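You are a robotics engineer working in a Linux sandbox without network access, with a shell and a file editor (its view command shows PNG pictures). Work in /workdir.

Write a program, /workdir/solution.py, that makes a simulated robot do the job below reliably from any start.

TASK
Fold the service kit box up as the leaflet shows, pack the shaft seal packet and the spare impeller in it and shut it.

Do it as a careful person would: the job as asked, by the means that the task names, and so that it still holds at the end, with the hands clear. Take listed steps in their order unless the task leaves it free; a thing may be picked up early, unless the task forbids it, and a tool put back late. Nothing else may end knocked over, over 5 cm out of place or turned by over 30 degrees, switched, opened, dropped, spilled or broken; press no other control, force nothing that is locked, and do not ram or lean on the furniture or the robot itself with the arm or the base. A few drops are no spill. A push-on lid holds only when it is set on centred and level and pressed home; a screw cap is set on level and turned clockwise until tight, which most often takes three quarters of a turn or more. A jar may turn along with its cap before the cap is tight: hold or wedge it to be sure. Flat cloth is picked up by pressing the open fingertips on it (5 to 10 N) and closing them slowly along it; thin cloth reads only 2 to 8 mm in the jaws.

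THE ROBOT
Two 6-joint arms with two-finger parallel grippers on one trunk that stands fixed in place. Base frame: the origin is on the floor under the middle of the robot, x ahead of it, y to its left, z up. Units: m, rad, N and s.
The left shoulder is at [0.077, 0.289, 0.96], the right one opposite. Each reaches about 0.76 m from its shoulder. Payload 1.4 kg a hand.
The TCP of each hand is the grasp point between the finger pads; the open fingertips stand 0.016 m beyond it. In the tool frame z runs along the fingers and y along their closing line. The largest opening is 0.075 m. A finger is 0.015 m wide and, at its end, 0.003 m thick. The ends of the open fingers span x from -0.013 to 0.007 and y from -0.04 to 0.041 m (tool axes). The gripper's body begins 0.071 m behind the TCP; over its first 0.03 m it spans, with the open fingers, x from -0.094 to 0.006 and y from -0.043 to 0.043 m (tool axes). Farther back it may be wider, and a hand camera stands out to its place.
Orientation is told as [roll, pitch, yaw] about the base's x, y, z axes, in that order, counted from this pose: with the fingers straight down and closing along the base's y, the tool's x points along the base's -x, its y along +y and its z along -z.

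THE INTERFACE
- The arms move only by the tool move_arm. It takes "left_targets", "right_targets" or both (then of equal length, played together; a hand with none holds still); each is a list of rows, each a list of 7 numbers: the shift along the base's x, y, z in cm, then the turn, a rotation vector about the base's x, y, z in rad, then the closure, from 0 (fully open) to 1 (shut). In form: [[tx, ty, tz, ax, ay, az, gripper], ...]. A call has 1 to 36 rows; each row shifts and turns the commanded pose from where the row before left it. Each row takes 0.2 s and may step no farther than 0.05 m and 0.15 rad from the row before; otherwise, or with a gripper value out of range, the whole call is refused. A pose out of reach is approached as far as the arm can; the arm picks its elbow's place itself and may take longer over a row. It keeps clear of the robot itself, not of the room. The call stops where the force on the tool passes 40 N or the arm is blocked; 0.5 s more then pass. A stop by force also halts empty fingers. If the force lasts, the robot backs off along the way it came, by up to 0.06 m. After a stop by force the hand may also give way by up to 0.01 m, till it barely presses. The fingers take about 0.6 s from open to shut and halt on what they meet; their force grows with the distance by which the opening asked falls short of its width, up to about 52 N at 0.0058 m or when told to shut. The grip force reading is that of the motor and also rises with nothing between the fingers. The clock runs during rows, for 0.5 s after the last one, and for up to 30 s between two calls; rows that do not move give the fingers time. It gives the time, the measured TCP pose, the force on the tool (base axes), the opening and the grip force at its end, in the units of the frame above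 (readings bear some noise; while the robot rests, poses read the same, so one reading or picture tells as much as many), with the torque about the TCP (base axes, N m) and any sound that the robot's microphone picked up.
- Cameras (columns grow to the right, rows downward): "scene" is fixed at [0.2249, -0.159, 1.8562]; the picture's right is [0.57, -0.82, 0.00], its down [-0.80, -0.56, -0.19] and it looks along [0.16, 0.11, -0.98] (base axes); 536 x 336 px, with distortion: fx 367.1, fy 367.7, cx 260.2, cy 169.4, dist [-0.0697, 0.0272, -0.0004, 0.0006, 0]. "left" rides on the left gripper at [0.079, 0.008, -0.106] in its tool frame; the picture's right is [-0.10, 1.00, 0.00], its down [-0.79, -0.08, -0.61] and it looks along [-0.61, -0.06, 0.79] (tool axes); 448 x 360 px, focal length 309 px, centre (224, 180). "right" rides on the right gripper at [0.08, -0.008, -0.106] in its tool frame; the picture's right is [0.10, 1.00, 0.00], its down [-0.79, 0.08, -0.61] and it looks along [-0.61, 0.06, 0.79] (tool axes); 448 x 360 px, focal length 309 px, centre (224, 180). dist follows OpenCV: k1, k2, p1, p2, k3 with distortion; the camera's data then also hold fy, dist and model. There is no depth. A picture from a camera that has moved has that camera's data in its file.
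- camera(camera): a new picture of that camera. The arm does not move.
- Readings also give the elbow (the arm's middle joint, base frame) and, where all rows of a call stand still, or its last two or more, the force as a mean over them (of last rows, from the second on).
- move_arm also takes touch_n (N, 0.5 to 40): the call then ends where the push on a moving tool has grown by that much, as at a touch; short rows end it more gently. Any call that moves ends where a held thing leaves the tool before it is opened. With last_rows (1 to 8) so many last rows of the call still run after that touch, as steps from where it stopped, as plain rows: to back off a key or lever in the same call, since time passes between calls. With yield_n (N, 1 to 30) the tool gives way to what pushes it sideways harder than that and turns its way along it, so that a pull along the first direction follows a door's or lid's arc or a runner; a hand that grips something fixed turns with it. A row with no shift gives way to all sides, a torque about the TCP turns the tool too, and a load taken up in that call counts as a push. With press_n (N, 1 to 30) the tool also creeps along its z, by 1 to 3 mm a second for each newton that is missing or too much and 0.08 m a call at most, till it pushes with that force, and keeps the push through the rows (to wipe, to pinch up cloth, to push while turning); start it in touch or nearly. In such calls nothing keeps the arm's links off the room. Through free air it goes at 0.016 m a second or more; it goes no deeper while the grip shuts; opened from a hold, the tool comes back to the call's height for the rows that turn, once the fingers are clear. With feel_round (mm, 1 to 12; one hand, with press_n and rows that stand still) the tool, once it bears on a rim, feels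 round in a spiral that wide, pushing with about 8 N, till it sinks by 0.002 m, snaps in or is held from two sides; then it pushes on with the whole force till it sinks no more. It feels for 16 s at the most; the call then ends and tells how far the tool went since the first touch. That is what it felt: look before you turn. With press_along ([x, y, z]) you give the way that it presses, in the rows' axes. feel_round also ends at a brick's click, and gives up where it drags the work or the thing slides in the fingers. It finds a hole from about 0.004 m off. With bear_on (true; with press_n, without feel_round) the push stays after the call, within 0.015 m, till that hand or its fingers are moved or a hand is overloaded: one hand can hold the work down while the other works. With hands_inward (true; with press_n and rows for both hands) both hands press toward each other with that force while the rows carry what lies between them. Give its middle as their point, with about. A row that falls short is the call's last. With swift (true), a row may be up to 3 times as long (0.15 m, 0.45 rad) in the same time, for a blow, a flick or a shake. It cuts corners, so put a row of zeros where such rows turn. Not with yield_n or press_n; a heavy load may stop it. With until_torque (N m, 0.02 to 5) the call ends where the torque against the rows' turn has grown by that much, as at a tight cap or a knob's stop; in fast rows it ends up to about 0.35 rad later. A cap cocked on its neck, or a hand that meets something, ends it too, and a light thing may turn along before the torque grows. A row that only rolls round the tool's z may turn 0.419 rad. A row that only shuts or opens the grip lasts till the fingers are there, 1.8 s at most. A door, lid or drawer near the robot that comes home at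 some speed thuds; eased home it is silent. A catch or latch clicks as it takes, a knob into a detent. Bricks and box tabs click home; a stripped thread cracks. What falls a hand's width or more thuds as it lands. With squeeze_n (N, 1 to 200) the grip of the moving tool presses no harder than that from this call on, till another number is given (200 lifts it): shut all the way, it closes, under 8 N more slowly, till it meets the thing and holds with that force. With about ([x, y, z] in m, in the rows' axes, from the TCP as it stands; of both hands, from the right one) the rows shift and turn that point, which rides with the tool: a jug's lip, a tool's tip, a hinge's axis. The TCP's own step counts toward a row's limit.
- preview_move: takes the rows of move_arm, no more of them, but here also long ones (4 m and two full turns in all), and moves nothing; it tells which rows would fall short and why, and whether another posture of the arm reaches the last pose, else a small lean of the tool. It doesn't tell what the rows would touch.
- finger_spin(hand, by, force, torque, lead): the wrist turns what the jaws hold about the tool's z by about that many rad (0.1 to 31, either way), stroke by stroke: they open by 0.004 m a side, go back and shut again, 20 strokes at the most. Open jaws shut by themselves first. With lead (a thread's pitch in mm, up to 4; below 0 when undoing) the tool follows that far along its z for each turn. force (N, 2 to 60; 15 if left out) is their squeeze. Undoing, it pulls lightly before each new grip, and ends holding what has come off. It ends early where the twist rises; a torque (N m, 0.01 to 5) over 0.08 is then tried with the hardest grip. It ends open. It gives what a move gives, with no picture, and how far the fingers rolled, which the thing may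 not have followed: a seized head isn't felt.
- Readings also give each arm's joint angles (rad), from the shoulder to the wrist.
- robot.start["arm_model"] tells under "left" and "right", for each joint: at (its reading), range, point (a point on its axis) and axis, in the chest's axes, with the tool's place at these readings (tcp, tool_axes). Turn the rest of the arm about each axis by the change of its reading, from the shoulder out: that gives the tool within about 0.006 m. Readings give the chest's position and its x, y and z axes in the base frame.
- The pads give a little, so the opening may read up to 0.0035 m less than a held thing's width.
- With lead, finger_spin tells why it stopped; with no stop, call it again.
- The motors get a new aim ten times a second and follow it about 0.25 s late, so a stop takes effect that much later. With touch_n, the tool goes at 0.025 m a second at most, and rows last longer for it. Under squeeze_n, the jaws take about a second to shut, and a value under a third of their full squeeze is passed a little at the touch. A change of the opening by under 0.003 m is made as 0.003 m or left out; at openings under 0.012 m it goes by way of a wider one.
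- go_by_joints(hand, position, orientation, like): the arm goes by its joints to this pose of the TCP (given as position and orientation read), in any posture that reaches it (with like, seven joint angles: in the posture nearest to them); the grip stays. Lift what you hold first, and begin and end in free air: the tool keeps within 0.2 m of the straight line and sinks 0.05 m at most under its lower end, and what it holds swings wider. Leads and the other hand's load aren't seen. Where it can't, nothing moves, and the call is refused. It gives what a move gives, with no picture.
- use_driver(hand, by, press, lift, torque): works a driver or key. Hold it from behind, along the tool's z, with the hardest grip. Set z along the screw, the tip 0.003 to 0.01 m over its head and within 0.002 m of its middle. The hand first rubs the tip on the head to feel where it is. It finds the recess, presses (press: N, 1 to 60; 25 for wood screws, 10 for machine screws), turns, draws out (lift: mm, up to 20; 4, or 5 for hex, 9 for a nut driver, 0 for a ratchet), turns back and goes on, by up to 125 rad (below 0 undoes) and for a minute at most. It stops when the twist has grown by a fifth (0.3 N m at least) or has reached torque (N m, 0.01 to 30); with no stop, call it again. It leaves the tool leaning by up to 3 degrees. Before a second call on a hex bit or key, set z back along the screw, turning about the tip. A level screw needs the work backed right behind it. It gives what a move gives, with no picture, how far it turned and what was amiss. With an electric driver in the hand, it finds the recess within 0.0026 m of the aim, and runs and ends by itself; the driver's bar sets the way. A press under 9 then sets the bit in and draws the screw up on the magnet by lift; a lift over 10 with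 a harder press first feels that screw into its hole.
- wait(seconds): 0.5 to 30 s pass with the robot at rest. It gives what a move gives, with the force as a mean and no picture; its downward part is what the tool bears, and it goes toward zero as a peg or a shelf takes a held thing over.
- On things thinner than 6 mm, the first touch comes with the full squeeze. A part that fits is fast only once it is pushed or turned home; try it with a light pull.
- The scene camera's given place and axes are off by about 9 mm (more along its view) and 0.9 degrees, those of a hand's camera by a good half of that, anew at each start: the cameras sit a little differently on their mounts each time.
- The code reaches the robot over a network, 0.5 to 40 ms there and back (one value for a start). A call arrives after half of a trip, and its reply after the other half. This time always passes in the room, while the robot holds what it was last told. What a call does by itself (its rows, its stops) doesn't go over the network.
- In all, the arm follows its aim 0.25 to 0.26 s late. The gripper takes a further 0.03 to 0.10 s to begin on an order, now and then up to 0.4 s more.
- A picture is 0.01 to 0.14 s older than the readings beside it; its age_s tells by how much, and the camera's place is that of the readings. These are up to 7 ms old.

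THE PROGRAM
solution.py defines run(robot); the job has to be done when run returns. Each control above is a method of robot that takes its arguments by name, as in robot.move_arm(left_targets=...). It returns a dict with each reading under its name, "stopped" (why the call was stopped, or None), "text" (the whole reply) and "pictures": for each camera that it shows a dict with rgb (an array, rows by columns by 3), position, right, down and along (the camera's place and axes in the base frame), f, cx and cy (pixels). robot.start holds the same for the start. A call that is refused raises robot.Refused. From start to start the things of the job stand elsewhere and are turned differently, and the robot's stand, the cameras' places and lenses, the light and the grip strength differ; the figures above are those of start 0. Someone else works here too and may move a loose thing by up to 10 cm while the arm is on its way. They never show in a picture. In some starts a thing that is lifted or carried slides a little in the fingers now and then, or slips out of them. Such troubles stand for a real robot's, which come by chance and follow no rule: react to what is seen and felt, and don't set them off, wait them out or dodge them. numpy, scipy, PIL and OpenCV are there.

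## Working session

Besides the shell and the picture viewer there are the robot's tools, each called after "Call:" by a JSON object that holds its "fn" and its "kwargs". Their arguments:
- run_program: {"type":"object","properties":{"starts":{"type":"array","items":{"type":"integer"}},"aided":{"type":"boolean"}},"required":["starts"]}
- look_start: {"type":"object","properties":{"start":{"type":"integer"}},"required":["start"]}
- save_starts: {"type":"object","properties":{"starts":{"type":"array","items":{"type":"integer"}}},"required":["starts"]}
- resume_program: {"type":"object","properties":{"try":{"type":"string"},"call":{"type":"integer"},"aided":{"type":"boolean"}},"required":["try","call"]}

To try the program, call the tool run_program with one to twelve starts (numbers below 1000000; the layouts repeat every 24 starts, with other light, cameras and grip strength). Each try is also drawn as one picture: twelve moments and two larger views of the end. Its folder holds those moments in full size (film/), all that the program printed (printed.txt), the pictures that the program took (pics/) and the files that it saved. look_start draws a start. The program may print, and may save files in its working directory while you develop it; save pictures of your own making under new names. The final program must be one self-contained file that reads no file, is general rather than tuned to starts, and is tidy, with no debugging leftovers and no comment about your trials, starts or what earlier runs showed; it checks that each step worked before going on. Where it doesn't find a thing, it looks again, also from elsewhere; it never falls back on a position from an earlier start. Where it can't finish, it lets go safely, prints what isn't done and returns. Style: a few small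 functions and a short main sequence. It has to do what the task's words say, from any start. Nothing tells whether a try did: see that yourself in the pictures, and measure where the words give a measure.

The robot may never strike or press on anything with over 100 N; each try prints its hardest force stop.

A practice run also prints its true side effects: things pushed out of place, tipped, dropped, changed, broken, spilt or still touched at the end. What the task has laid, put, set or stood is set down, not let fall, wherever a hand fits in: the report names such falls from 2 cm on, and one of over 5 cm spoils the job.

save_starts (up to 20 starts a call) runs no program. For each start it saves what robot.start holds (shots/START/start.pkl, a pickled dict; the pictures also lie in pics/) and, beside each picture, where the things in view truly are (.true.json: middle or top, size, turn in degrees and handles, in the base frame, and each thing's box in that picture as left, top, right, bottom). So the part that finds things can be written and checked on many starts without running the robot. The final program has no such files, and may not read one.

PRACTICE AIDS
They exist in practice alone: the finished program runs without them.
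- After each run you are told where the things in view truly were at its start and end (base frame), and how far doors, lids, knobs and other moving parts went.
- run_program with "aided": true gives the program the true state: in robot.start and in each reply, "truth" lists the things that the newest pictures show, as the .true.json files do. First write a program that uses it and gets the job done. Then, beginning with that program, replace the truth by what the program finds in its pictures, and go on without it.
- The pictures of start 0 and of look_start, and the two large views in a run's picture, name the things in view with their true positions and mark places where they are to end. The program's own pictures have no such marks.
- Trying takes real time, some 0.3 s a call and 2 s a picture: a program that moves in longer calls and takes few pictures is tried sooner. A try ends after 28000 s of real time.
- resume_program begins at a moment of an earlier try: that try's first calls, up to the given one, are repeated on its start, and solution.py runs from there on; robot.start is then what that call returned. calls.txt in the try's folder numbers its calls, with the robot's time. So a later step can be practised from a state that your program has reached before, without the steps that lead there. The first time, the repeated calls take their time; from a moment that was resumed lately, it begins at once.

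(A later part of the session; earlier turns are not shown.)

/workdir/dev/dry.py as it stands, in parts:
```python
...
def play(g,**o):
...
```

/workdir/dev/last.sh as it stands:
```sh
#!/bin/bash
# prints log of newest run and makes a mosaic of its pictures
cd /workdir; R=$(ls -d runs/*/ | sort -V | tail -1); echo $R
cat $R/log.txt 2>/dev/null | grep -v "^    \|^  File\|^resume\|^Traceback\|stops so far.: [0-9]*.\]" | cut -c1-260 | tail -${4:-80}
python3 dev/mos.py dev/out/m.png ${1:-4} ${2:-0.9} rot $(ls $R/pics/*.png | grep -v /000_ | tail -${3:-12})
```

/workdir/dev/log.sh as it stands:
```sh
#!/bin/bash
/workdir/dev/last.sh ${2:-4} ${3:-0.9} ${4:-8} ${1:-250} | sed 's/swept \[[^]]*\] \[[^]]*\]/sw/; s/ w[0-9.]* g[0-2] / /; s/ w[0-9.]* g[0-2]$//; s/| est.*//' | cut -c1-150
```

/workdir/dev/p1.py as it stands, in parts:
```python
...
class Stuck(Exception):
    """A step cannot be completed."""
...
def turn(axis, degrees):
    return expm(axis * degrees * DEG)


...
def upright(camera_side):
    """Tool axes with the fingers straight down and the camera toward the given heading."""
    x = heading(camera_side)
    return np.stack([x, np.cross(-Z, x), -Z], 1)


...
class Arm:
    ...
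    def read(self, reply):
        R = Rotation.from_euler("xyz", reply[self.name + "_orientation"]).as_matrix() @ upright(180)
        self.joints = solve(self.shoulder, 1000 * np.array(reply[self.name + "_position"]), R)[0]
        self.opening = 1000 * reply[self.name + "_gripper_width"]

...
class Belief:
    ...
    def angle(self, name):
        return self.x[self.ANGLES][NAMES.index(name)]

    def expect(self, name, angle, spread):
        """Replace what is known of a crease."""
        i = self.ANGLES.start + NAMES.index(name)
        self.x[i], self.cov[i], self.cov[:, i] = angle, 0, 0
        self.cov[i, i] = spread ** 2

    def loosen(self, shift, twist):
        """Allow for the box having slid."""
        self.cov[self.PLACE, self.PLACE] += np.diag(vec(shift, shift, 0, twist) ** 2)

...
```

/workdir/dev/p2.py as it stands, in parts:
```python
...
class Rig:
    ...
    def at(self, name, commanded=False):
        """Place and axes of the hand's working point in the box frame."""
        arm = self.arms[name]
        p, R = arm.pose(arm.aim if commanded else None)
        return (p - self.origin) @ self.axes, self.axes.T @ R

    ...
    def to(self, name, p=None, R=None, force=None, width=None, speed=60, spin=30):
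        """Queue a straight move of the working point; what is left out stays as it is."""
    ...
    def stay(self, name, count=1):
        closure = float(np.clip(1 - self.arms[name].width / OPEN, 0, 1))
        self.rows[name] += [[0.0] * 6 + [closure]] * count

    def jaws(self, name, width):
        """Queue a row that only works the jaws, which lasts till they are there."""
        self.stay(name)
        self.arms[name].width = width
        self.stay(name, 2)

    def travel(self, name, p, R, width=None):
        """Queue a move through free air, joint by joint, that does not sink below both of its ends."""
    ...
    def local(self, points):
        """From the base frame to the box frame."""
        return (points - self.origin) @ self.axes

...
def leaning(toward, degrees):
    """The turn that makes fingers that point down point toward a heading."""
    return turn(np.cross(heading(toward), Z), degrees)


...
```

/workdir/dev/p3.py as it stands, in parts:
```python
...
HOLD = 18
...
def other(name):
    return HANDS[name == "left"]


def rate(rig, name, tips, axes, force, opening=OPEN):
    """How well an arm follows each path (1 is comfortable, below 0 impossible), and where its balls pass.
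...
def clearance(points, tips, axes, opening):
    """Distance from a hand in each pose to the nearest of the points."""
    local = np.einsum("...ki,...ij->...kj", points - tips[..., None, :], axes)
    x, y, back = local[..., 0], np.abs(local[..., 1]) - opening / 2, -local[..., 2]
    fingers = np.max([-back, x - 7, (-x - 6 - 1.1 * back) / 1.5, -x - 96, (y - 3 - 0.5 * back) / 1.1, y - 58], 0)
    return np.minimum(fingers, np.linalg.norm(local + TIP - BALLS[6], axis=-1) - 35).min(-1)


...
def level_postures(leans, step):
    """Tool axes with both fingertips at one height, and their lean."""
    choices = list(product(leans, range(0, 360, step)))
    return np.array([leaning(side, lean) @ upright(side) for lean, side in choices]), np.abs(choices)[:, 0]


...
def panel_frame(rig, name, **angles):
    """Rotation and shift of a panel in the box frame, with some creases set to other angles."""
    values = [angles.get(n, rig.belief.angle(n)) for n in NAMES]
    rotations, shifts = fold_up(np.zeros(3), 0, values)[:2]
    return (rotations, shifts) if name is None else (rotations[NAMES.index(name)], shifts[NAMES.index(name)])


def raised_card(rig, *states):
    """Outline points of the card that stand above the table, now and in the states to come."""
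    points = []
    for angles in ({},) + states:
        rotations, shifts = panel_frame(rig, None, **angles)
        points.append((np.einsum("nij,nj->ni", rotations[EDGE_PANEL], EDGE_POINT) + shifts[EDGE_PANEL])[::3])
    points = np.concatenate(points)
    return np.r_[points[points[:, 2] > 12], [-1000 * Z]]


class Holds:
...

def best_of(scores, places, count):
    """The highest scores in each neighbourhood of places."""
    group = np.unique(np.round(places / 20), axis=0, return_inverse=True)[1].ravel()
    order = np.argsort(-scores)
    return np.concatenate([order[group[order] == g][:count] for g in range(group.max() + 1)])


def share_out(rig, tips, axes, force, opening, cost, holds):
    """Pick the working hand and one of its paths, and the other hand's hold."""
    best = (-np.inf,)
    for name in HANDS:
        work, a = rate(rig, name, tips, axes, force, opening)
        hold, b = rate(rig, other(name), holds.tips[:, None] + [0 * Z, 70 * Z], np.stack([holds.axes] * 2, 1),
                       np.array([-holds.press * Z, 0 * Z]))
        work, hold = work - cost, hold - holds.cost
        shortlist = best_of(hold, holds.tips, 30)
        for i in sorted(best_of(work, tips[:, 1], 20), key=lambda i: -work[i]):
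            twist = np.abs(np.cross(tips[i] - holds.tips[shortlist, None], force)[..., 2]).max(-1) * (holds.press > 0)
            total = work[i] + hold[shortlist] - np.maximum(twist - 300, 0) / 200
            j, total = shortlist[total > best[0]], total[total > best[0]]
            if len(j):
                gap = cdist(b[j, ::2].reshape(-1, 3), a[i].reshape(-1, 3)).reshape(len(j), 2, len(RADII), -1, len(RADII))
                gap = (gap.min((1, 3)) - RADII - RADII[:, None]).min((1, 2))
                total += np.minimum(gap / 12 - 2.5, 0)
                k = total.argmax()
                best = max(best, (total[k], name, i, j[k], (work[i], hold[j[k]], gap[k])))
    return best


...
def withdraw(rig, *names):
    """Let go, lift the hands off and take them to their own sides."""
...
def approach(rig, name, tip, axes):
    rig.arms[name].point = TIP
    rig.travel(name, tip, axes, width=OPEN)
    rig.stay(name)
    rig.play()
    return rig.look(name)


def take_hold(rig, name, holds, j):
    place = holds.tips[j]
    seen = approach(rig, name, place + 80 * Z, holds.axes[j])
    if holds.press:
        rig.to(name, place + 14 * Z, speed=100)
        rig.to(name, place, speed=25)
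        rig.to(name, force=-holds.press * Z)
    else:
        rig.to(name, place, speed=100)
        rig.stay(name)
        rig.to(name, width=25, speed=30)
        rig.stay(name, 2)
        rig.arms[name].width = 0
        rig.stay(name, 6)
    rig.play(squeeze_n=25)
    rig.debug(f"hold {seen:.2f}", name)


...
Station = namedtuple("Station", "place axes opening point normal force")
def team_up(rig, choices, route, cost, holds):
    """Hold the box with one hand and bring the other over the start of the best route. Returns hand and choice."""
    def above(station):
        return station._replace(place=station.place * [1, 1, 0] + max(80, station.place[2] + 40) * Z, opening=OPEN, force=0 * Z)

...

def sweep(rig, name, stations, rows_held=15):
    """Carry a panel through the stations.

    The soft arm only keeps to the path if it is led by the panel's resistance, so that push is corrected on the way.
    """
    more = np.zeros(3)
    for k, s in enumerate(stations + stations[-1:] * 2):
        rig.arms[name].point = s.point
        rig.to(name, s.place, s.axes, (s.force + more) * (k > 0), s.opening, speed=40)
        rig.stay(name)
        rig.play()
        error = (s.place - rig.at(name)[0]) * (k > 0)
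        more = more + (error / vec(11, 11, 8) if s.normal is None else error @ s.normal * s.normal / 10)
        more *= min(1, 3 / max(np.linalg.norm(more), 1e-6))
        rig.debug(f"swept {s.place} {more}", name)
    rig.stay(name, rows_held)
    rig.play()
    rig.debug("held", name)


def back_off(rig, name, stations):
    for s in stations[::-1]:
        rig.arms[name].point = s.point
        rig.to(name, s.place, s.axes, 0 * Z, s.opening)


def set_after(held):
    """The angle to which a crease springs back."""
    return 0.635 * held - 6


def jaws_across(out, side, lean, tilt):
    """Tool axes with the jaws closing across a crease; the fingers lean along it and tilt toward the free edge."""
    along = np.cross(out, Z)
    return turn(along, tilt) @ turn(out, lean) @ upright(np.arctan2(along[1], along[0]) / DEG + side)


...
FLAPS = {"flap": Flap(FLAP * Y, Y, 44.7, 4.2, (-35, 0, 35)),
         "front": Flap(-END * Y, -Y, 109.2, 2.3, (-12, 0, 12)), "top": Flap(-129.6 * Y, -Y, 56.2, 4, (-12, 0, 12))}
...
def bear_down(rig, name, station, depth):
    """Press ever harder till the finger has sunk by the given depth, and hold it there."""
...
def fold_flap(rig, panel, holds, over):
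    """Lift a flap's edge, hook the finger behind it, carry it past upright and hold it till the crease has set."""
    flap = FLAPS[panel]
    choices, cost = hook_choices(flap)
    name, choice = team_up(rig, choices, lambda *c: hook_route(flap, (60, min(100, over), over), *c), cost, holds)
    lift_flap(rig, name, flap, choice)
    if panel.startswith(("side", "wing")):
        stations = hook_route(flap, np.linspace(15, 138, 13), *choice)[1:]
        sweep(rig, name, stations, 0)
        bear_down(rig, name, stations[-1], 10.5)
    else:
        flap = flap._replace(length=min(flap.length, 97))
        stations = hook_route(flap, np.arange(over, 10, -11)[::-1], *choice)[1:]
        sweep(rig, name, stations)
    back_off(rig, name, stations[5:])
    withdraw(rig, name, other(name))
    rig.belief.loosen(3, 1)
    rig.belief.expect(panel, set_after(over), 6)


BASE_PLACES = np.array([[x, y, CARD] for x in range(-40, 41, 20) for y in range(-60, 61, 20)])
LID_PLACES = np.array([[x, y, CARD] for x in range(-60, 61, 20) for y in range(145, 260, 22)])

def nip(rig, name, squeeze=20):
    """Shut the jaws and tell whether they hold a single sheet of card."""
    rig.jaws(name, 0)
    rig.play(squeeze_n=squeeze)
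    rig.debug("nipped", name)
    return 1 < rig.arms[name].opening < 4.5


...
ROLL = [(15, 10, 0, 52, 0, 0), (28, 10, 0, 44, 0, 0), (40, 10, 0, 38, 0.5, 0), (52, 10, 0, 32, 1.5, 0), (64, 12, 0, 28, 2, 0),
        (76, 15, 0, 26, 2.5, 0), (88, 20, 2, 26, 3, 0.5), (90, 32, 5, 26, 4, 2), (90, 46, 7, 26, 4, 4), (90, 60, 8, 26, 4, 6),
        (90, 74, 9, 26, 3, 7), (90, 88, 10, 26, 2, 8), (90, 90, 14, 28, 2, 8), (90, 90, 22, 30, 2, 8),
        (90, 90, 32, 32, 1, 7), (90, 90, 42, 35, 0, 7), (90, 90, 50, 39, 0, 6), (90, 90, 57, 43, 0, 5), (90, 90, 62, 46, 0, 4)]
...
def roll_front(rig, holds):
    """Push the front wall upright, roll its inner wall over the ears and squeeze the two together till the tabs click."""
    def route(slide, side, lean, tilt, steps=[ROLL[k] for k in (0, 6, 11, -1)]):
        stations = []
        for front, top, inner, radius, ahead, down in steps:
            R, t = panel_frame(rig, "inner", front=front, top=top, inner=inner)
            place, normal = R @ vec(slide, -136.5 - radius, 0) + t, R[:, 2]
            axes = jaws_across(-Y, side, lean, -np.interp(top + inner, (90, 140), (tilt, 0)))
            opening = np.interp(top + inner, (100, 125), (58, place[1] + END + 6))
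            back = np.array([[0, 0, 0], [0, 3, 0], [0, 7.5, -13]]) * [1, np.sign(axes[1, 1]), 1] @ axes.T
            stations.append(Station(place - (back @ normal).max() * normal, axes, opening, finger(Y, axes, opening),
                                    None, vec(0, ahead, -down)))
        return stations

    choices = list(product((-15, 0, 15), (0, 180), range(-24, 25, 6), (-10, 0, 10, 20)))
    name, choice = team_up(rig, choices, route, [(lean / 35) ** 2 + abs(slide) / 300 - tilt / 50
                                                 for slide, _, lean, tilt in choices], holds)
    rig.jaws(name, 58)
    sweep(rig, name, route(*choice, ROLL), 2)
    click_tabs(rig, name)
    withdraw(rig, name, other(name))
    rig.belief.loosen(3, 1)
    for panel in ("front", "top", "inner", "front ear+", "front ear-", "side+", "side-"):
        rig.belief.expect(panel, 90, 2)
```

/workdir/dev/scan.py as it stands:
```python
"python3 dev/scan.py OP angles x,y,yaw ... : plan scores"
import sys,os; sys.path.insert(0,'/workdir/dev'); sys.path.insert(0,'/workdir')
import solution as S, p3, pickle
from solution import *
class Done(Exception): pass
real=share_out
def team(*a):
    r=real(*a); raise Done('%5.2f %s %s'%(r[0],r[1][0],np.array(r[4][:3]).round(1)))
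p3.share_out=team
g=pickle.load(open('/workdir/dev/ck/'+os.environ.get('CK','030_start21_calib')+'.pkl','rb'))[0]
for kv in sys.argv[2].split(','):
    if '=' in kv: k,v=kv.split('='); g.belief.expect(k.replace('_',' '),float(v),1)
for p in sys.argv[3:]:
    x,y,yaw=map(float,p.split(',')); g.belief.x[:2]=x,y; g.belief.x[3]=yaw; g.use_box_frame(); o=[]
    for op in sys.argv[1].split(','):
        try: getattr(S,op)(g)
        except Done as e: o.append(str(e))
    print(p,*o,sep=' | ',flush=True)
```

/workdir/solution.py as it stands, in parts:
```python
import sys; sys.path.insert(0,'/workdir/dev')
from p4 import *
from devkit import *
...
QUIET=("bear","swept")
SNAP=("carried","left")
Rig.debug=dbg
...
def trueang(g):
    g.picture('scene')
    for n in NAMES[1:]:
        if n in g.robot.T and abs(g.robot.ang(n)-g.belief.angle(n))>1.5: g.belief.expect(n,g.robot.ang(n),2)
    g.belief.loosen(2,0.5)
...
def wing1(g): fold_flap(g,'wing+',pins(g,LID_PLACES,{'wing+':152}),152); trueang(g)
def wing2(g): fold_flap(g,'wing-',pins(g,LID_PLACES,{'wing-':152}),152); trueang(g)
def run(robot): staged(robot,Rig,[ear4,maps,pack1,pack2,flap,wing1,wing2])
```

```bash
cd /workdir; dev/log.sh 70 4 0.8 16 | cut -c1-170
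```

```text
runs/095_start21/
carry impeller right 1.03 [ 171.7 -258.1    2.5] [ 4.1 -1.1 -9.1] [-37.7   3.    5.5] [-9.1  0.  -4.2]
see impeller right [ 626.4 -237.5] 0 0.8
carry impeller right 1.03 [ 171.6 -260.9    2.5] [ 4.1 -1.1 -9.1] [-37.7   3.    5.5] [-9.1  0.  -4.2]
296 down r:166,-259,1 P1,-0,-3
297 gripped r:169,-261,2 P0,0,-1 w53.6 g17
299 carried r:-40,3,76 P1,0,-0 w53.6 g17
300 set r:-46,0,4 P2,1,-7 w53.6 g17
302 left r:-36,4,86 P-0,-0,1
(array([347., -45., 751.]), -27.0, 0)
304 == pack1 box[391 -34 741] 20 t0 fe-=90 s-=89 in=94 tp=85 fr=90 be-=89 be+=87 s+=89 fe+=90 
carry packet right -25.45 [ 315.9 -249.2    1. ] [-0.2 -1.7 -9.8] [32.2  3.   4. ] [-9.8  0.  -1.7]
carry packet right -25.46 [ 315.9 -249.2    1. ] [-0.2 -1.7 -9.8] [  92.1 -153.8    1. ] [-9.8  0.  -1.7]
draw packet right 0.37 [-168.3   24.1    0. ]
see packet right [ 759.7 -190. ] 84 0.83
307 drawn r:141,-230,13 P-2,-0,-3
see packet scene [ 597.2 -212.6] 100 0.99
carry packet right -2.8 [ 148.1 -228.6    1. ] [-0.2 -1.7 -9.8] [  86.  -172.8    1. ] [-9.8  0.  -1.7]
draw packet right 0.6 [-49.4   7.4   0. ]
see packet right [ 593.4 -221.6] 92 0.86
314 drawn r:90,-227,14 P-1,-0,-3
see packet scene [ 548.2 -222.8] 100 0.99
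carry packet right 1.03 [  98.4 -223.4    1. ] [-0.2 -1.7 -9.8] [  79.9 -191.9    1. ] [-9.8  0.  -1.7]
see packet right [ 547.3 -233.7] 96 0.87
carry packet right 1.03 [  94.6 -231.     1. ] [ 0.4  1.7 -9.8] [  79.9 -191.9    1. ] [-9.8  0.  -1.7]
see packet right [ 548.5 -232.2] 92 0.81
carry packet right 1.04 [  96.3 -230.1    1. ] [ 0.5  1.7 -9.8] [  79.9 -191.9    1. ] [-9.8  0.  -1.7]
325 down r:94,-230,0 P0,0,-2
326 gripped r:96,-230,0 P0,0,-1 w49.9 g17
328 carried r:79,-193,24 P0,0,-0 w49.9 g17
329 set r:76,-193,-0 P1,0,-4 w49.7 g16
331 left r:80,-195,80 P0,0,-0
carry packet right 1.16 [  79.9 -191.9    1. ] [ 1.7 -0.  -9.8] [32.2  3.   4. ] [-9.8  0.  -1.7]
see packet right [ 514.6 -202.6] 20 0.85
carry packet right 1.16 [  73.9 -192.7    1. ] [ 1.7  0.1 -9.8] [32.2  3.   4. ] [-9.8  0.  -1.7]
336 down r:72,-193,-0 P0,0,-2
337 gripped r:72,-193,0 P0,0,-1 w49.1 g17
339 carried r:34,3,75 P0,0,-0 w49.1 g16
340 set r:29,3,3 P1,0,-4 w49.1 g17
342 left r:33,1,83 P-0,0,1
[(array([32. , 13.2,  6.8]), (-161.0, 0)), (array([-39.5,   9.8,   5.8]), (-27.0, 0))]
345 == pack2 box[390 -32 741] 20 t0 fe-=90 s-=89 in=94 tp=85 fr=90 be-=89 be+=87 s+=89 fe+=90 
left [ 1.   0.8 29.8] (0, 180, 18, -28) hold [-40.  167.    6.5] [ 4.2  4.2 -8.1] [-5.7 -5.7 -5.9]
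348 hold 0.90 r:-46,164,1 P1,1,-19
look 0.78
351 at edge l:2,313,-0 P-1,-5,-6
353 lifted l:1,300,32 P-0,-9,-3 w75.0 g3 fl=45
354 released l:-0,329,5 P0,0,0 fl=21
366 held l:1,267,33 P-0,-3,1 fl=99
370 == flap box[390 -32 741] 20 t0 fl=56 fe-=90 s-=89 in=94 tp=85 fr=90 be-=89 be+=86 s+=89 fe+=90 
left [ 0.9  0.7 28.4] (18, 180, -18, -28) hold [-60.  167.    6.5] [ 2.9  5.1 -8.1] [-4.  -7.  -5.9]
373 hold 0.84 r:-65,164,2 P0,0,-17
look 0.84
376 at edge l:124,232,-0 P-6,0,-3
378 lifted l:36,254,20 P-0,-0,-1 w+=11
379 at edge l:122,234,-1 P-6,0,-2
381 lifted l:83,240,24 P-6,1,-1 w+=84
382 released l:139,233,5 P-0,0,1 w+=46
397 held l:48,237,28 P-3,0,-1 w+=144
400 held l:41,237,14 P-0,1,1 w+=166
404 == wing1 box[392 -30 741] 21 t0 fl=56 fe-=90 s-=89 w+=96 in=94 tp=85 fr=90 be-=89 be+=86 s+=89 fe+=90 
right [ 0.2 -3.3 30.6] (0, 180, 0, -28) hold [ 60.  189.    6.5] [-5.7 -1.5 -8.1] [-7.8 -2.1  5.9]
407 hold 0.96 l:54,189,1 P0,1,-17 box[398 -24 742] 16 t0 w+=172
   ! 408 ['right hand out of reach, approached as far as the arm can: row 19 (row 19: the arm would meet the other arm; short by 0.011 m and 0.035 rad
look 0.8
   ! 410 ['left hand out of reach, approached as far as the arm can: row 1 (row 1: the arm would meet the other arm; short by 0.011 m and 0.052 rad)',
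410 at edge r:-121,147,104 P2,6,-1
   ! 411 ['stopped in row 2 (left hand): the arm was blocked (hand on something outside); the commanded pose is now the measured one']
p1.Stuck: a move was cut short: stopped in row 2 (left hand): the arm was blocked (hand on something outside); the commanded pose is now the measured 

411 failed l:16,184,13 P-0,-0,-0 r:-116,147,106 P0,0,-1 w75.0 g0 box[397 -25 741] 17 t0 fl=56 fe-=90 s-=89 w+=162 in=94 tp=85 fr=90 be-=89 be+=86 s+=8
```

```bash
cd /workdir; python3 - <<'E'
s=open('dev/p3.py').read()
s=s.replace("LID_PLACES = np.array([[x, y, CARD] for x in range(-60, 61, 20) for y in range(145, 260, 22)])",
"LID_PLACES = np.array([[x, y, CARD] for x in range(-60, 61, 20) for y in (120, 140, 160, 185, 210, 235)])")
s=s.replace("bear_down(rig, name, stations[-1], 10.5)","bear_down(rig, name, stations[-1], 10.5 if panel.startswith(\"side\") else 6.5)")
open('dev/p3.py','w').write(s)
E
for a in "wing1 flap=55" "wing2 flap=55,wing+=92" "wing2 flap=55" "wing1 flap=55,wing-=92"; do echo $a; CK=093_start21_ear4 python3 dev/scan.py $a 390,-40,20 450,-20,35 480,-60,30 500,-20,50 430,-100,10 560,40,60; done
```

```text
wing1 flap=55
390,-40,20 |  0.13 l [ 0.9  0.7 21.3]
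450,-20,35 |  0.81 l [ 1.1  0.9 16.4]
480,-60,30 | -0.20 l [ 0.7  0.8 27.9]
500,-20,50 |  0.87 l [ 1.1  0.9 17.2]
430,-100,10 |  1.52 l [ 0.8  0.8 33. ]
560,40,60 |  0.81 l [ 1.1  0.8 16.7]
wing2 flap=55,wing+=92
390,-40,20 | -2.43 l [ 0.6  0.7 13.9]
450,-20,35 | -1.59 r [ 0.9 -2.4 28.1]
480,-60,30 | -1.72 l [ 0.9  0.6 19.2]
500,-20,50 | -1.42 r [ 1.  -2.4 32. ]
430,-100,10 | -1.70 l [ 0.9  0.7 28.6]
560,40,60 | -1.32 r [ 1.1 -2.4 30.4]
wing2 flap=55
390,-40,20 |  0.22 r [ 0.4  0.7 29.6]
450,-20,35 |  0.91 r [ 1.1  0.7 31.3]
480,-60,30 |  1.06 r [ 1.   0.8 21.6]
500,-20,50 |  1.45 r [ 1.   0.7 27.4]
430,-100,10 |  0.51 r [ 1.2  0.8 12.1]
560,40,60 |  1.76 r [ 1.1  0.8 29.9]
wing1 flap=55,wing-=92
390,-40,20 | -1.19 l [ 0.9  0.7 25.9]
450,-20,35 | -1.00 l [ 0.7  0.7 31.6]
480,-60,30 | -1.01 l [ 0.7  0.7 30. ]
500,-20,50 | -1.01 l [ 0.8  0.7 32.7]
430,-100,10 | -0.47 l [ 0.5  0.7 33.3]
560,40,60 | -1.62 l [  1.1   0.7 -12.1]
```

```bash
cd /workdir; python3 - <<'E'
s=open('dev/p3.py').read()
a=s.index('def raised_card'); b=s.index('def best_of')
s=s[:a]+'''def raised_card(rig, *states, skip=None):
    """Outline points of the card that stand above the table, now and in the states to come."""
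    points, kept = [], np.array(NAMES)[EDGE_PANEL] != skip
    for angles in ({},) + states:
        rotations, shifts = panel_frame(rig, None, **angles)
        points.append((np.einsum("nij,nj->ni", rotations[EDGE_PANEL], EDGE_POINT) + shifts[EDGE_PANEL])[kept][::3])
    points = np.concatenate(points)
    return np.r_[points[points[:, 2] > 12], [-1000 * Z]]


# ways for one hand to keep the box still: fingertip places, tool axes, costs, the downward force, and whether it grips
Holds = namedtuple("Holds", "tips axes cost press grip")


def pins(rig, places, *states):
    """Both fingertips of the open hand press the card down."""
    axes, lean = level_postures(range(-36, 37, 12), 15)
    tips, axes, lean = np.repeat(places, len(axes), 0), np.tile(axes, (len(places), 1, 1)), np.tile(lean, len(places))
    room = clearance(raised_card(rig, *states), tips, axes, OPEN)
    return Holds(tips + 6 * np.abs(axes[:, 2, :1]) * Z, axes, lean / 150 + np.maximum(1.5 - room / 6, 0), HOLD, False)


def grips(rig, panels=("side+", "side-"), press=0, *states):
    """The jaws take a raised side wall or wing from above."""
    tips, axes, cost = [], [], []
    for panel in panels:
        card, flap = raised_card(rig, *states, skip=panel), FLAPS[panel]
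        for slide, side, lean in product(np.linspace(-1.2, 1.2, 6) * flap.slides[-1], (90, 270), range(-30, 41, 10)):
            tips.append(flap.crease + slide * Y + (flap.length - 27) * Z)
            axes.append(leaning(side, -lean) @ upright(side))
            cost.append(abs(lean) / 150 + max(2 - clearance(card, tips[-1], axes[-1], 50) / 5, 0))
    return Holds(np.array(tips), np.array(axes), np.array(cost), press, True)


'''+s[b:]
s=s.replace("[..., 2]).max(-1) * (holds.press > 0)","[..., 2]).max(-1) * (not holds.grip)")
s=s.replace('''    if holds.press:
        rig.to(name, place + 14 * Z, speed=100)
        rig.to(name, place, speed=25)
        rig.to(name, force=-holds.press * Z)
    else:
        rig.to(name, place, speed=100)
        rig.stay(name)
        rig.to(name, width=25, speed=30)
        rig.stay(name, 2)
        rig.arms[name].width = 0
        rig.stay(name, 6)
    rig.play(squeeze_n=25)
''','''    if holds.grip:
        rig.to(name, place + 45 * Z, width=50, speed=100)
        rig.to(name, place)
        rig.play()
        if not nip(rig, name, 25):
            raise Stuck("a wall was missed")
    else:
        rig.to(name, place + 14 * Z, speed=100)
        rig.to(name, place, speed=25)
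    rig.to(name, force=-holds.press * Z)
    rig.play()
''')
a=s.index('def sweep'); b=s.index('def back_off')
s=s[:a]+'''def sweep(rig, routes, rows_held=15):
    """Lead each hand through its stations.

    A soft arm only keeps to its path if it is led by the card's resistance, so that push is corrected on the way.
    """
    more = {name: np.zeros(3) for name in routes}
    for k, stations in enumerate(zip(*(route + route[-1:] * 2 for route in routes.values()))):
        for name, s in zip(routes, stations):
            rig.arms[name].point = s.point
            rig.to(name, s.place, s.axes, s.force + more[name], s.opening, speed=40)
            rig.stay(name)
        rig.play()
        for name, s in zip(routes, stations):
            error = (s.place - rig.at(name)[0]) * (k > 0)
            more[name] += error / vec(11, 11, 8) if s.normal is None else error @ s.normal * s.normal / 10
            more[name] *= min(1, 3 / max(np.linalg.norm(more[name]), 1e-6))
            rig.debug(f"swept {s.place} {more[name]}", name)
    rig.stay(name, rows_held)
    rig.play()
    rig.debug("held", name)


'''+s[b:]
s=s.replace("sweep(rig, name, stations, 0)","sweep(rig, {name: slack_start(stations)}, 0)").replace("sweep(rig, name, stations)","sweep(rig, {name: slack_start(stations)})").replace("sweep(rig, name, route(*choice, ROLL), 2)","sweep(rig, {name: route(*choice, ROLL)}, 2)")
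s=s.replace("def back_off",'''def slack_start(stations):
    return [stations[0]._replace(force=0 * Z)] + stations[1:]


def back_off''')
open('dev/p3.py','w').write(s)
E
cat > dev/p5.py <<'E'
from p4 import *

# ---------------------------------------------------------------- the lid

SHUT = 2.0
LID_TORQUE, FLAP_TORQUE = 230.0, 190.0


def lift_lid(rig):
    """Take the lid by its raised flap and lift it, with the back wall, far enough for a finger to get behind it."""
    def route(slide, side, lean, backs=(0, 0, 30, 58)):
        stations = []
        for k, back in enumerate(backs):
            flap = rig.belief.angle("flap") + np.interp(back, (0, 58), (12, -8))
            R, t = panel_frame(rig, "flap", back=back, flap=flap)
            stations.append(Station(R @ vec(slide, FLAP + 22, CARD / 2) + t, jaws_across(Y, side, lean, back + flap - 90),
                                    0 if k else 50, TIP, None, min(back / 12, 1.3) * turn(X, back) @ Z))
        return stations

    choices = list(product((-35, 0, 35), (0, 180), range(-24, 25, 6)))
    name, choice = team_up(rig, choices, route, [(lean / 35) ** 2 + abs(slide) / 300 for slide, _, lean in choices],
                           grips(rig, ("side+", "side-"), 8, {"back": 60}, {"back": 80}, {"back": 95}))
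    first, *stations = route(*choice, np.r_[0, 4:59:6])
    rig.to(name, first.place - 30 * first.axes[:, 2], first.axes, width=first.opening)
    rig.to(name, first.place)
    rig.play()
    if not nip(rig, name):
        raise Stuck("the lid's flap was missed")
    for s in stations:
        rig.to(name, s.place, s.axes, s.force)
    rig.stay(name, 25)
    rig.play()
    rig.debug("held", name)
    back_off(rig, name, stations[5:])
    rig.jaws(name, 50)
    rig.to(name, stations[5].place + 50 * Z + 20 * Y)
    rig.play()
    rig.debug("lifted", name)
    rig.belief.expect("back", set_after(58), 8)
    return name


def on_lid(rig, back, lid, radius, slide, axes, sliding=0.0):
    """The shut fingers on the lid's outer face, some way from its crease, with the force that it takes to fold it."""
    R, t = panel_frame(rig, "lid", back=back, lid=lid)
    place = R @ vec(slide, LID + radius, 0) + t
    if back < 90:
        place = R @ vec(slide, FLAP, 0) + t - (FLAP - LID - radius) * Z
    torque = LID_TORQUE * max(min(lid / 14, 1), np.clip((back - 50) / 40, 0, 1) * radius / (radius + 53))
    return Station(place, axes, SHUT, TIP + 4 * np.sign(-axes[1, 1]) * Y, None, torque / radius * (R @ (Z - sliding * Y)))


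def on_flap(rig, lid, flap, slide, axes):
    """The shut fingers on the outer face of the lid's flap, with the force that it takes to bend it."""
    R, t = panel_frame(rig, "flap", back=90, lid=lid, flap=flap)
    bend = FLAP_TORQUE * np.clip((flap - rig.belief.angle("flap")) / 42, 0, 1) / 28
    return Station(R @ vec(slide, FLAP + 29, 0) + t, axes, SHUT, TIP + 4 * np.sign(axes[1, 1]) * Y, None, bend * R @ Z)


def push_back_up(rig, name):
    """While the other hand still holds the box, push the back wall upright and hold it till its crease has set."""
    def route(slide, side, lean, tilt, backs=(30, 60, 90)):
        stations = [on_lid(rig, back, 0, 125, slide, jaws_across(Y, side, lean, tilt)) for back in backs]
        return [s._replace(force=1.3 * turn(X, back - 20) @ Z) for s, back in zip(stations, backs)]

    choice = best_route(rig, name, list(product((-35, 0, 35), (0, 180), range(-24, 25, 6), (-20, -27))), route)
    stations = route(*choice, np.r_[rig.belief.angle("back") - 12:90:7, 90])
    stations.append(stations[-1]._replace(place=stations[-1].place - 12 * Y))
    rig.arms[name].point = stations[0].point
    rig.travel(name, stations[0].place + 80 * Z + 20 * Y, stations[0].axes, SHUT)
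    sweep(rig, {name: slack_start(stations)}, 30)
    back_off(rig, name, stations[3:])
    rig.to(name, stations[3].place + 70 * Z)
    withdraw(rig, name, other(name))
    rig.belief.loosen(3, 1)
    rig.belief.expect("back", set_after(90), 6)


def best_route(rig, name, choices, route):
    routes = [route(*choice) for choice in choices]
    score = rate(rig, name, np.array([[s.place for s in r] for r in routes]), np.array([[s.axes for s in r] for r in routes]),
                 np.array([s.force for s in routes[0]]), SHUT)[0] - [(c[2] / 35) ** 2 + abs(c[0]) / 300 for c in choices]
    print(name, round(score.max(), 2), choices[score.argmax()])
    return choices[score.argmax()]


# the angles of the back wall and the lid, and how far from the lid's crease the finger pushes
LOWER = [(42, 0, 125), (54, 0, 125), (64, 0, 125), (74, 0, 125), (83, 0, 125), (90, 0, 125), (90, 5, 112), (90, 12, 98),
         (90, 20, 85), (90, 28, 73), (90, 36, 63), (90, 43, 55), (90, 49, 48), (90, 54, 43), (90, 57, 40)]
# the angles of the lid and its flap
TUCK = [(46, 56), (53, 58), (58, 63), (62, 71), (64, 80), (65.5, 90), (67, 98), (69, 105), (72, 108), (75, 107), (77, 105)]


def shut_lid(rig):
    """One hand brings the lid down from behind; the other stops the box, and then tucks the flap in."""
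    def rear_route(slide, side, lean, tilt, steps=[LOWER[k] for k in (0, 5, 9, -1)] + [(90, 85, 40)]):
        return [on_lid(rig, *step, slide, jaws_across(Y, side, lean, tilt), 0.45) for step in steps]

    def front_route(slide, side, lean, tilt, steps=[TUCK[k] for k in (0, 5, -1)]):
        axes = jaws_across(-Y, side, lean, tilt)
        stop = Station(vec(slide, -END - CARD / 2, 44), axes, SHUT, TIP + 4 * np.sign(axes[1, 1]) * Y, None, 0 * Z)
        return [stop] + [on_flap(rig, *step, slide, axes) for step in steps]

    rear, front = sorted(HANDS, key=lambda name: -rig.local(rig.arms[name].shoulder)[1])
    pushing = best_route(rig, rear, list(product((-20, 0, 20), (0, 180), range(-24, 25, 6), (-27,))), rear_route)
    tucking = best_route(rig, front, list(product((-20, 0, 20), (0, 180), range(-24, 25, 6), (-30,))), front_route)
    stop = front_route(*tucking)[0]
    print("look", approach(rig, front, stop.place + 70 * Z - 30 * Y, stop.axes))
    start = rear_route(*pushing)[0]
    print("look", approach(rig, rear, start.place + 80 * Z + 20 * Y, start.axes))
    stop, *tuck = front_route(*tucking, TUCK)
    lower = rear_route(*pushing, LOWER)
    rig.arms[front].point = stop.point
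    rig.to(front, stop.place - 12 * Y, width=SHUT)
    rig.to(rear, width=SHUT)
    rig.stay(rear, 4)
    rig.play()
    sweep(rig, {rear: lower[:12], front: [stop._replace(normal=Y, force=-0.6 * (s.force @ Y) * Y) for s in lower[:12]]}, 0)
    rig.to(front, stop.place - 35 * Y, force=0 * Z)
    rig.to(front, vec(tucking[0], -115, 150))
    rig.play()
    sweep(rig, {rear: lower[11:]}, 0)
    follow = [on_lid(rig, 90, max(lid, LOWER[-1][1]), 40, pushing[0], lower[0].axes) for lid, _ in TUCK]
    follow = [s._replace(normal=Y, force=s.force - max(t.force @ Y - 2.5, 0) * (Y + 0.7 * Z)) for s, t in zip(follow, tuck)]
    sweep(rig, {rear: follow, front: tuck}, 0)
    rig.to(front, force=0 * Z)
    rig.to(front, tuck[-1].place - 30 * Y + 20 * Z)
    rig.to(rear, force=-8 * Z)
    rig.play()
    rig.debug("tucked", rear)
    rig.to(rear, on_lid(rig, 90, 90, 40, pushing[0], lower[0].axes).place, force=-14 * Z)
    rig.stay(rear, 40)
    rig.play()
    rig.debug("pressed", rear)
    withdraw(rig, front, rear)
    for panel in ("back", "lid", "flap", "wing+", "wing-"):
        rig.belief.expect(panel, 90, 3)
E
python3 - <<'E'
s=open('/workdir/solution.py').read()
s=s.replace("from p4 import","from p5 import")
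s=s.replace("fold_flap(g,'wing-',pins(g,LID_PLACES,{'wing-':152}),152)","fold_flap(g,'wing-',grips(g,('wing+',),10),152)")
s=s.replace("def run(","""def back(g): push_back_up(g,lift_lid(g)); trueang(g)
def shut(g): shut_lid(g); trueang(g)
def run(""").replace("wing1,wing2]","wing1,wing2,back]").replace('SNAP=("carried","left")','SNAP=("lifted","held","tucked","pressed")')
open('/workdir/solution.py','w').write(s)
E
grep -n "wait" runs/095_start21/calls.txt; timeout 200 python3 dev/dry.py 095_start21_wing1 wing2 back shut | uniq -c | head -40
```

```text
24:24 40.7 s wait
41:41 75.7 s wait
53:53 99.5 s wait
92:92 166.8 s wait
129:129 231.4 s wait
139:139 253.3 s wait
155:155 301.4 s wait
171:171 346.6 s wait
195:195 396.9 s wait
250:250 496.4 s wait
267:267 552.9 s wait
284:284 602.8 s wait
289:289 604.6 s wait
304:304 631.1 s wait
345:345 724.9 s wait
370:370 776.2 s wait
404:404 850.9 s wait
      1 right [ 0.2  0.8 29.6] (0, 180, 0, -28) hold [ 82.  202.   18.5] [ 0.   3.4 -9.4] [0.  9.4 3.4]
      1 look 1
      1 == wing2 0.4
      1 left [  0.6   0.1 134.4] (35, 180, -12) hold [-86.5  -9.6  26.5] [ 0.   6.4 -7.7] [-0.  -7.7 -6.4]
      1 look 1
      1 left 0.91 (0, 180, 0, -27)
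      1 == back 0.4
      1 left 0.9 (0, 180, 0, -27)
      1 right 0.99 (0, 0, 0, -30)
      2 look 1
      1 == shut 0.4
```

```bash
cd /workdir; cat solution.py; wc -l dev/p*.py; ls dev/ck | tail -30
```

```text
import sys; sys.path.insert(0,'/workdir/dev')
from p5 import *
from devkit import *
def dbg(g,tag,h=''):
    if tag.startswith(SNAP): g.picture(h)
    if not tag.startswith(QUIET): show(g,tag,h[:1])
QUIET=("bear","swept")
SNAP=("lifted","held","tucked","pressed")
Rig.debug=dbg
def truebox(g):
    c,yaw=g.robot.box(); g.belief.x[:2]=c[:2]; g.belief.x[3]=yaw; g.use_box_frame()
def trueang(g):
    g.picture('scene')
    for n in NAMES[1:]:
        if n in g.robot.T and abs(g.robot.ang(n)-g.belief.angle(n))>1.5: g.belief.expect(n,g.robot.ang(n),2)
    g.belief.loosen(2,0.5)
def trueitem(g,n):
    t=g.robot.T[{'packet':'shaft seal packet','impeller':'spare impeller'}[n]]; return np.array(t['centre'])*1000,t['yaw'],t['tilt']
def ear4(g): pass
def maps(g):
    o=g.overview('scene'); pl=o.find_box(g.belief.origin,[g.belief.x[3]],g.belief.angles,80)[0]
    g.scene_shift=(g.belief.origin-pl)*[1,1,0]; o=g.overview('scene'); g.table,g.leaflet=o.find_furniture(g.box_cells(o.eye))
    g.items={n:(vec(550,-100,TABLE),0) for n in SIZES}
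    for n in SIZES: see_item(g,n,'scene',1000)
def pack1(g): pack(g,'impeller'); print(trueitem(g,'impeller'))
def pack2(g): pack(g,'packet'); g.picture('scene'); print([(g.local(trueitem(g,n)[0]),trueitem(g,n)[1:]) for n in SIZES])
def flap(g): fold_flap(g,'flap',pins(g,LID_PLACES,{'flap':105}),105); trueang(g)
def wing1(g): fold_flap(g,'wing+',pins(g,LID_PLACES,{'wing+':152}),152); trueang(g)
def wing2(g): fold_flap(g,'wing-',grips(g,('wing+',),10),152); trueang(g)
def back(g): push_back_up(g,lift_lid(g)); trueang(g)
def shut(g): shut_lid(g); trueang(g)
def run(robot): staged(robot,Rig,[ear4,maps,pack1,pack2,flap,wing1,wing2,back])
   498 dev/p1.py
   143 dev/p1b.py
   175 dev/p2.py
   594 dev/p3.py
   485 dev/p3_071.py
   531 dev/p3_073.py
   237 dev/p3_old.py
   309 dev/p3_pinch.py
   236 dev/p3_pump.py
   280 dev/p3_two.py
   197 dev/p4.py
   137 dev/p5.py
    73 dev/plan.py
  3895 total
061_start21_move2.key
061_start21_move2.pkl
075_start21_side1.key
075_start21_side1.pkl
075_start21_side2.key
075_start21_side2.pkl
076_start21_move3.key
076_start21_move3.pkl
078_start21_ear1.key
078_start21_ear1.pkl
078_start21_ear2.key
078_start21_ear2.pkl
078_start21_front.key
078_start21_front.pkl
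093_start21_ear3.key
093_start21_ear3.pkl
093_start21_ear4.key
093_start21_ear4.pkl
093_start21_roll.key
093_start21_roll.pkl
095_start21_flap.key
095_start21_flap.pkl
095_start21_maps.key
095_start21_maps.pkl
095_start21_pack1.key
095_start21_pack1.pkl
095_start21_pack2.key
095_start21_pack2.pkl
095_start21_wing1.key
095_start21_wing1.pkl
```

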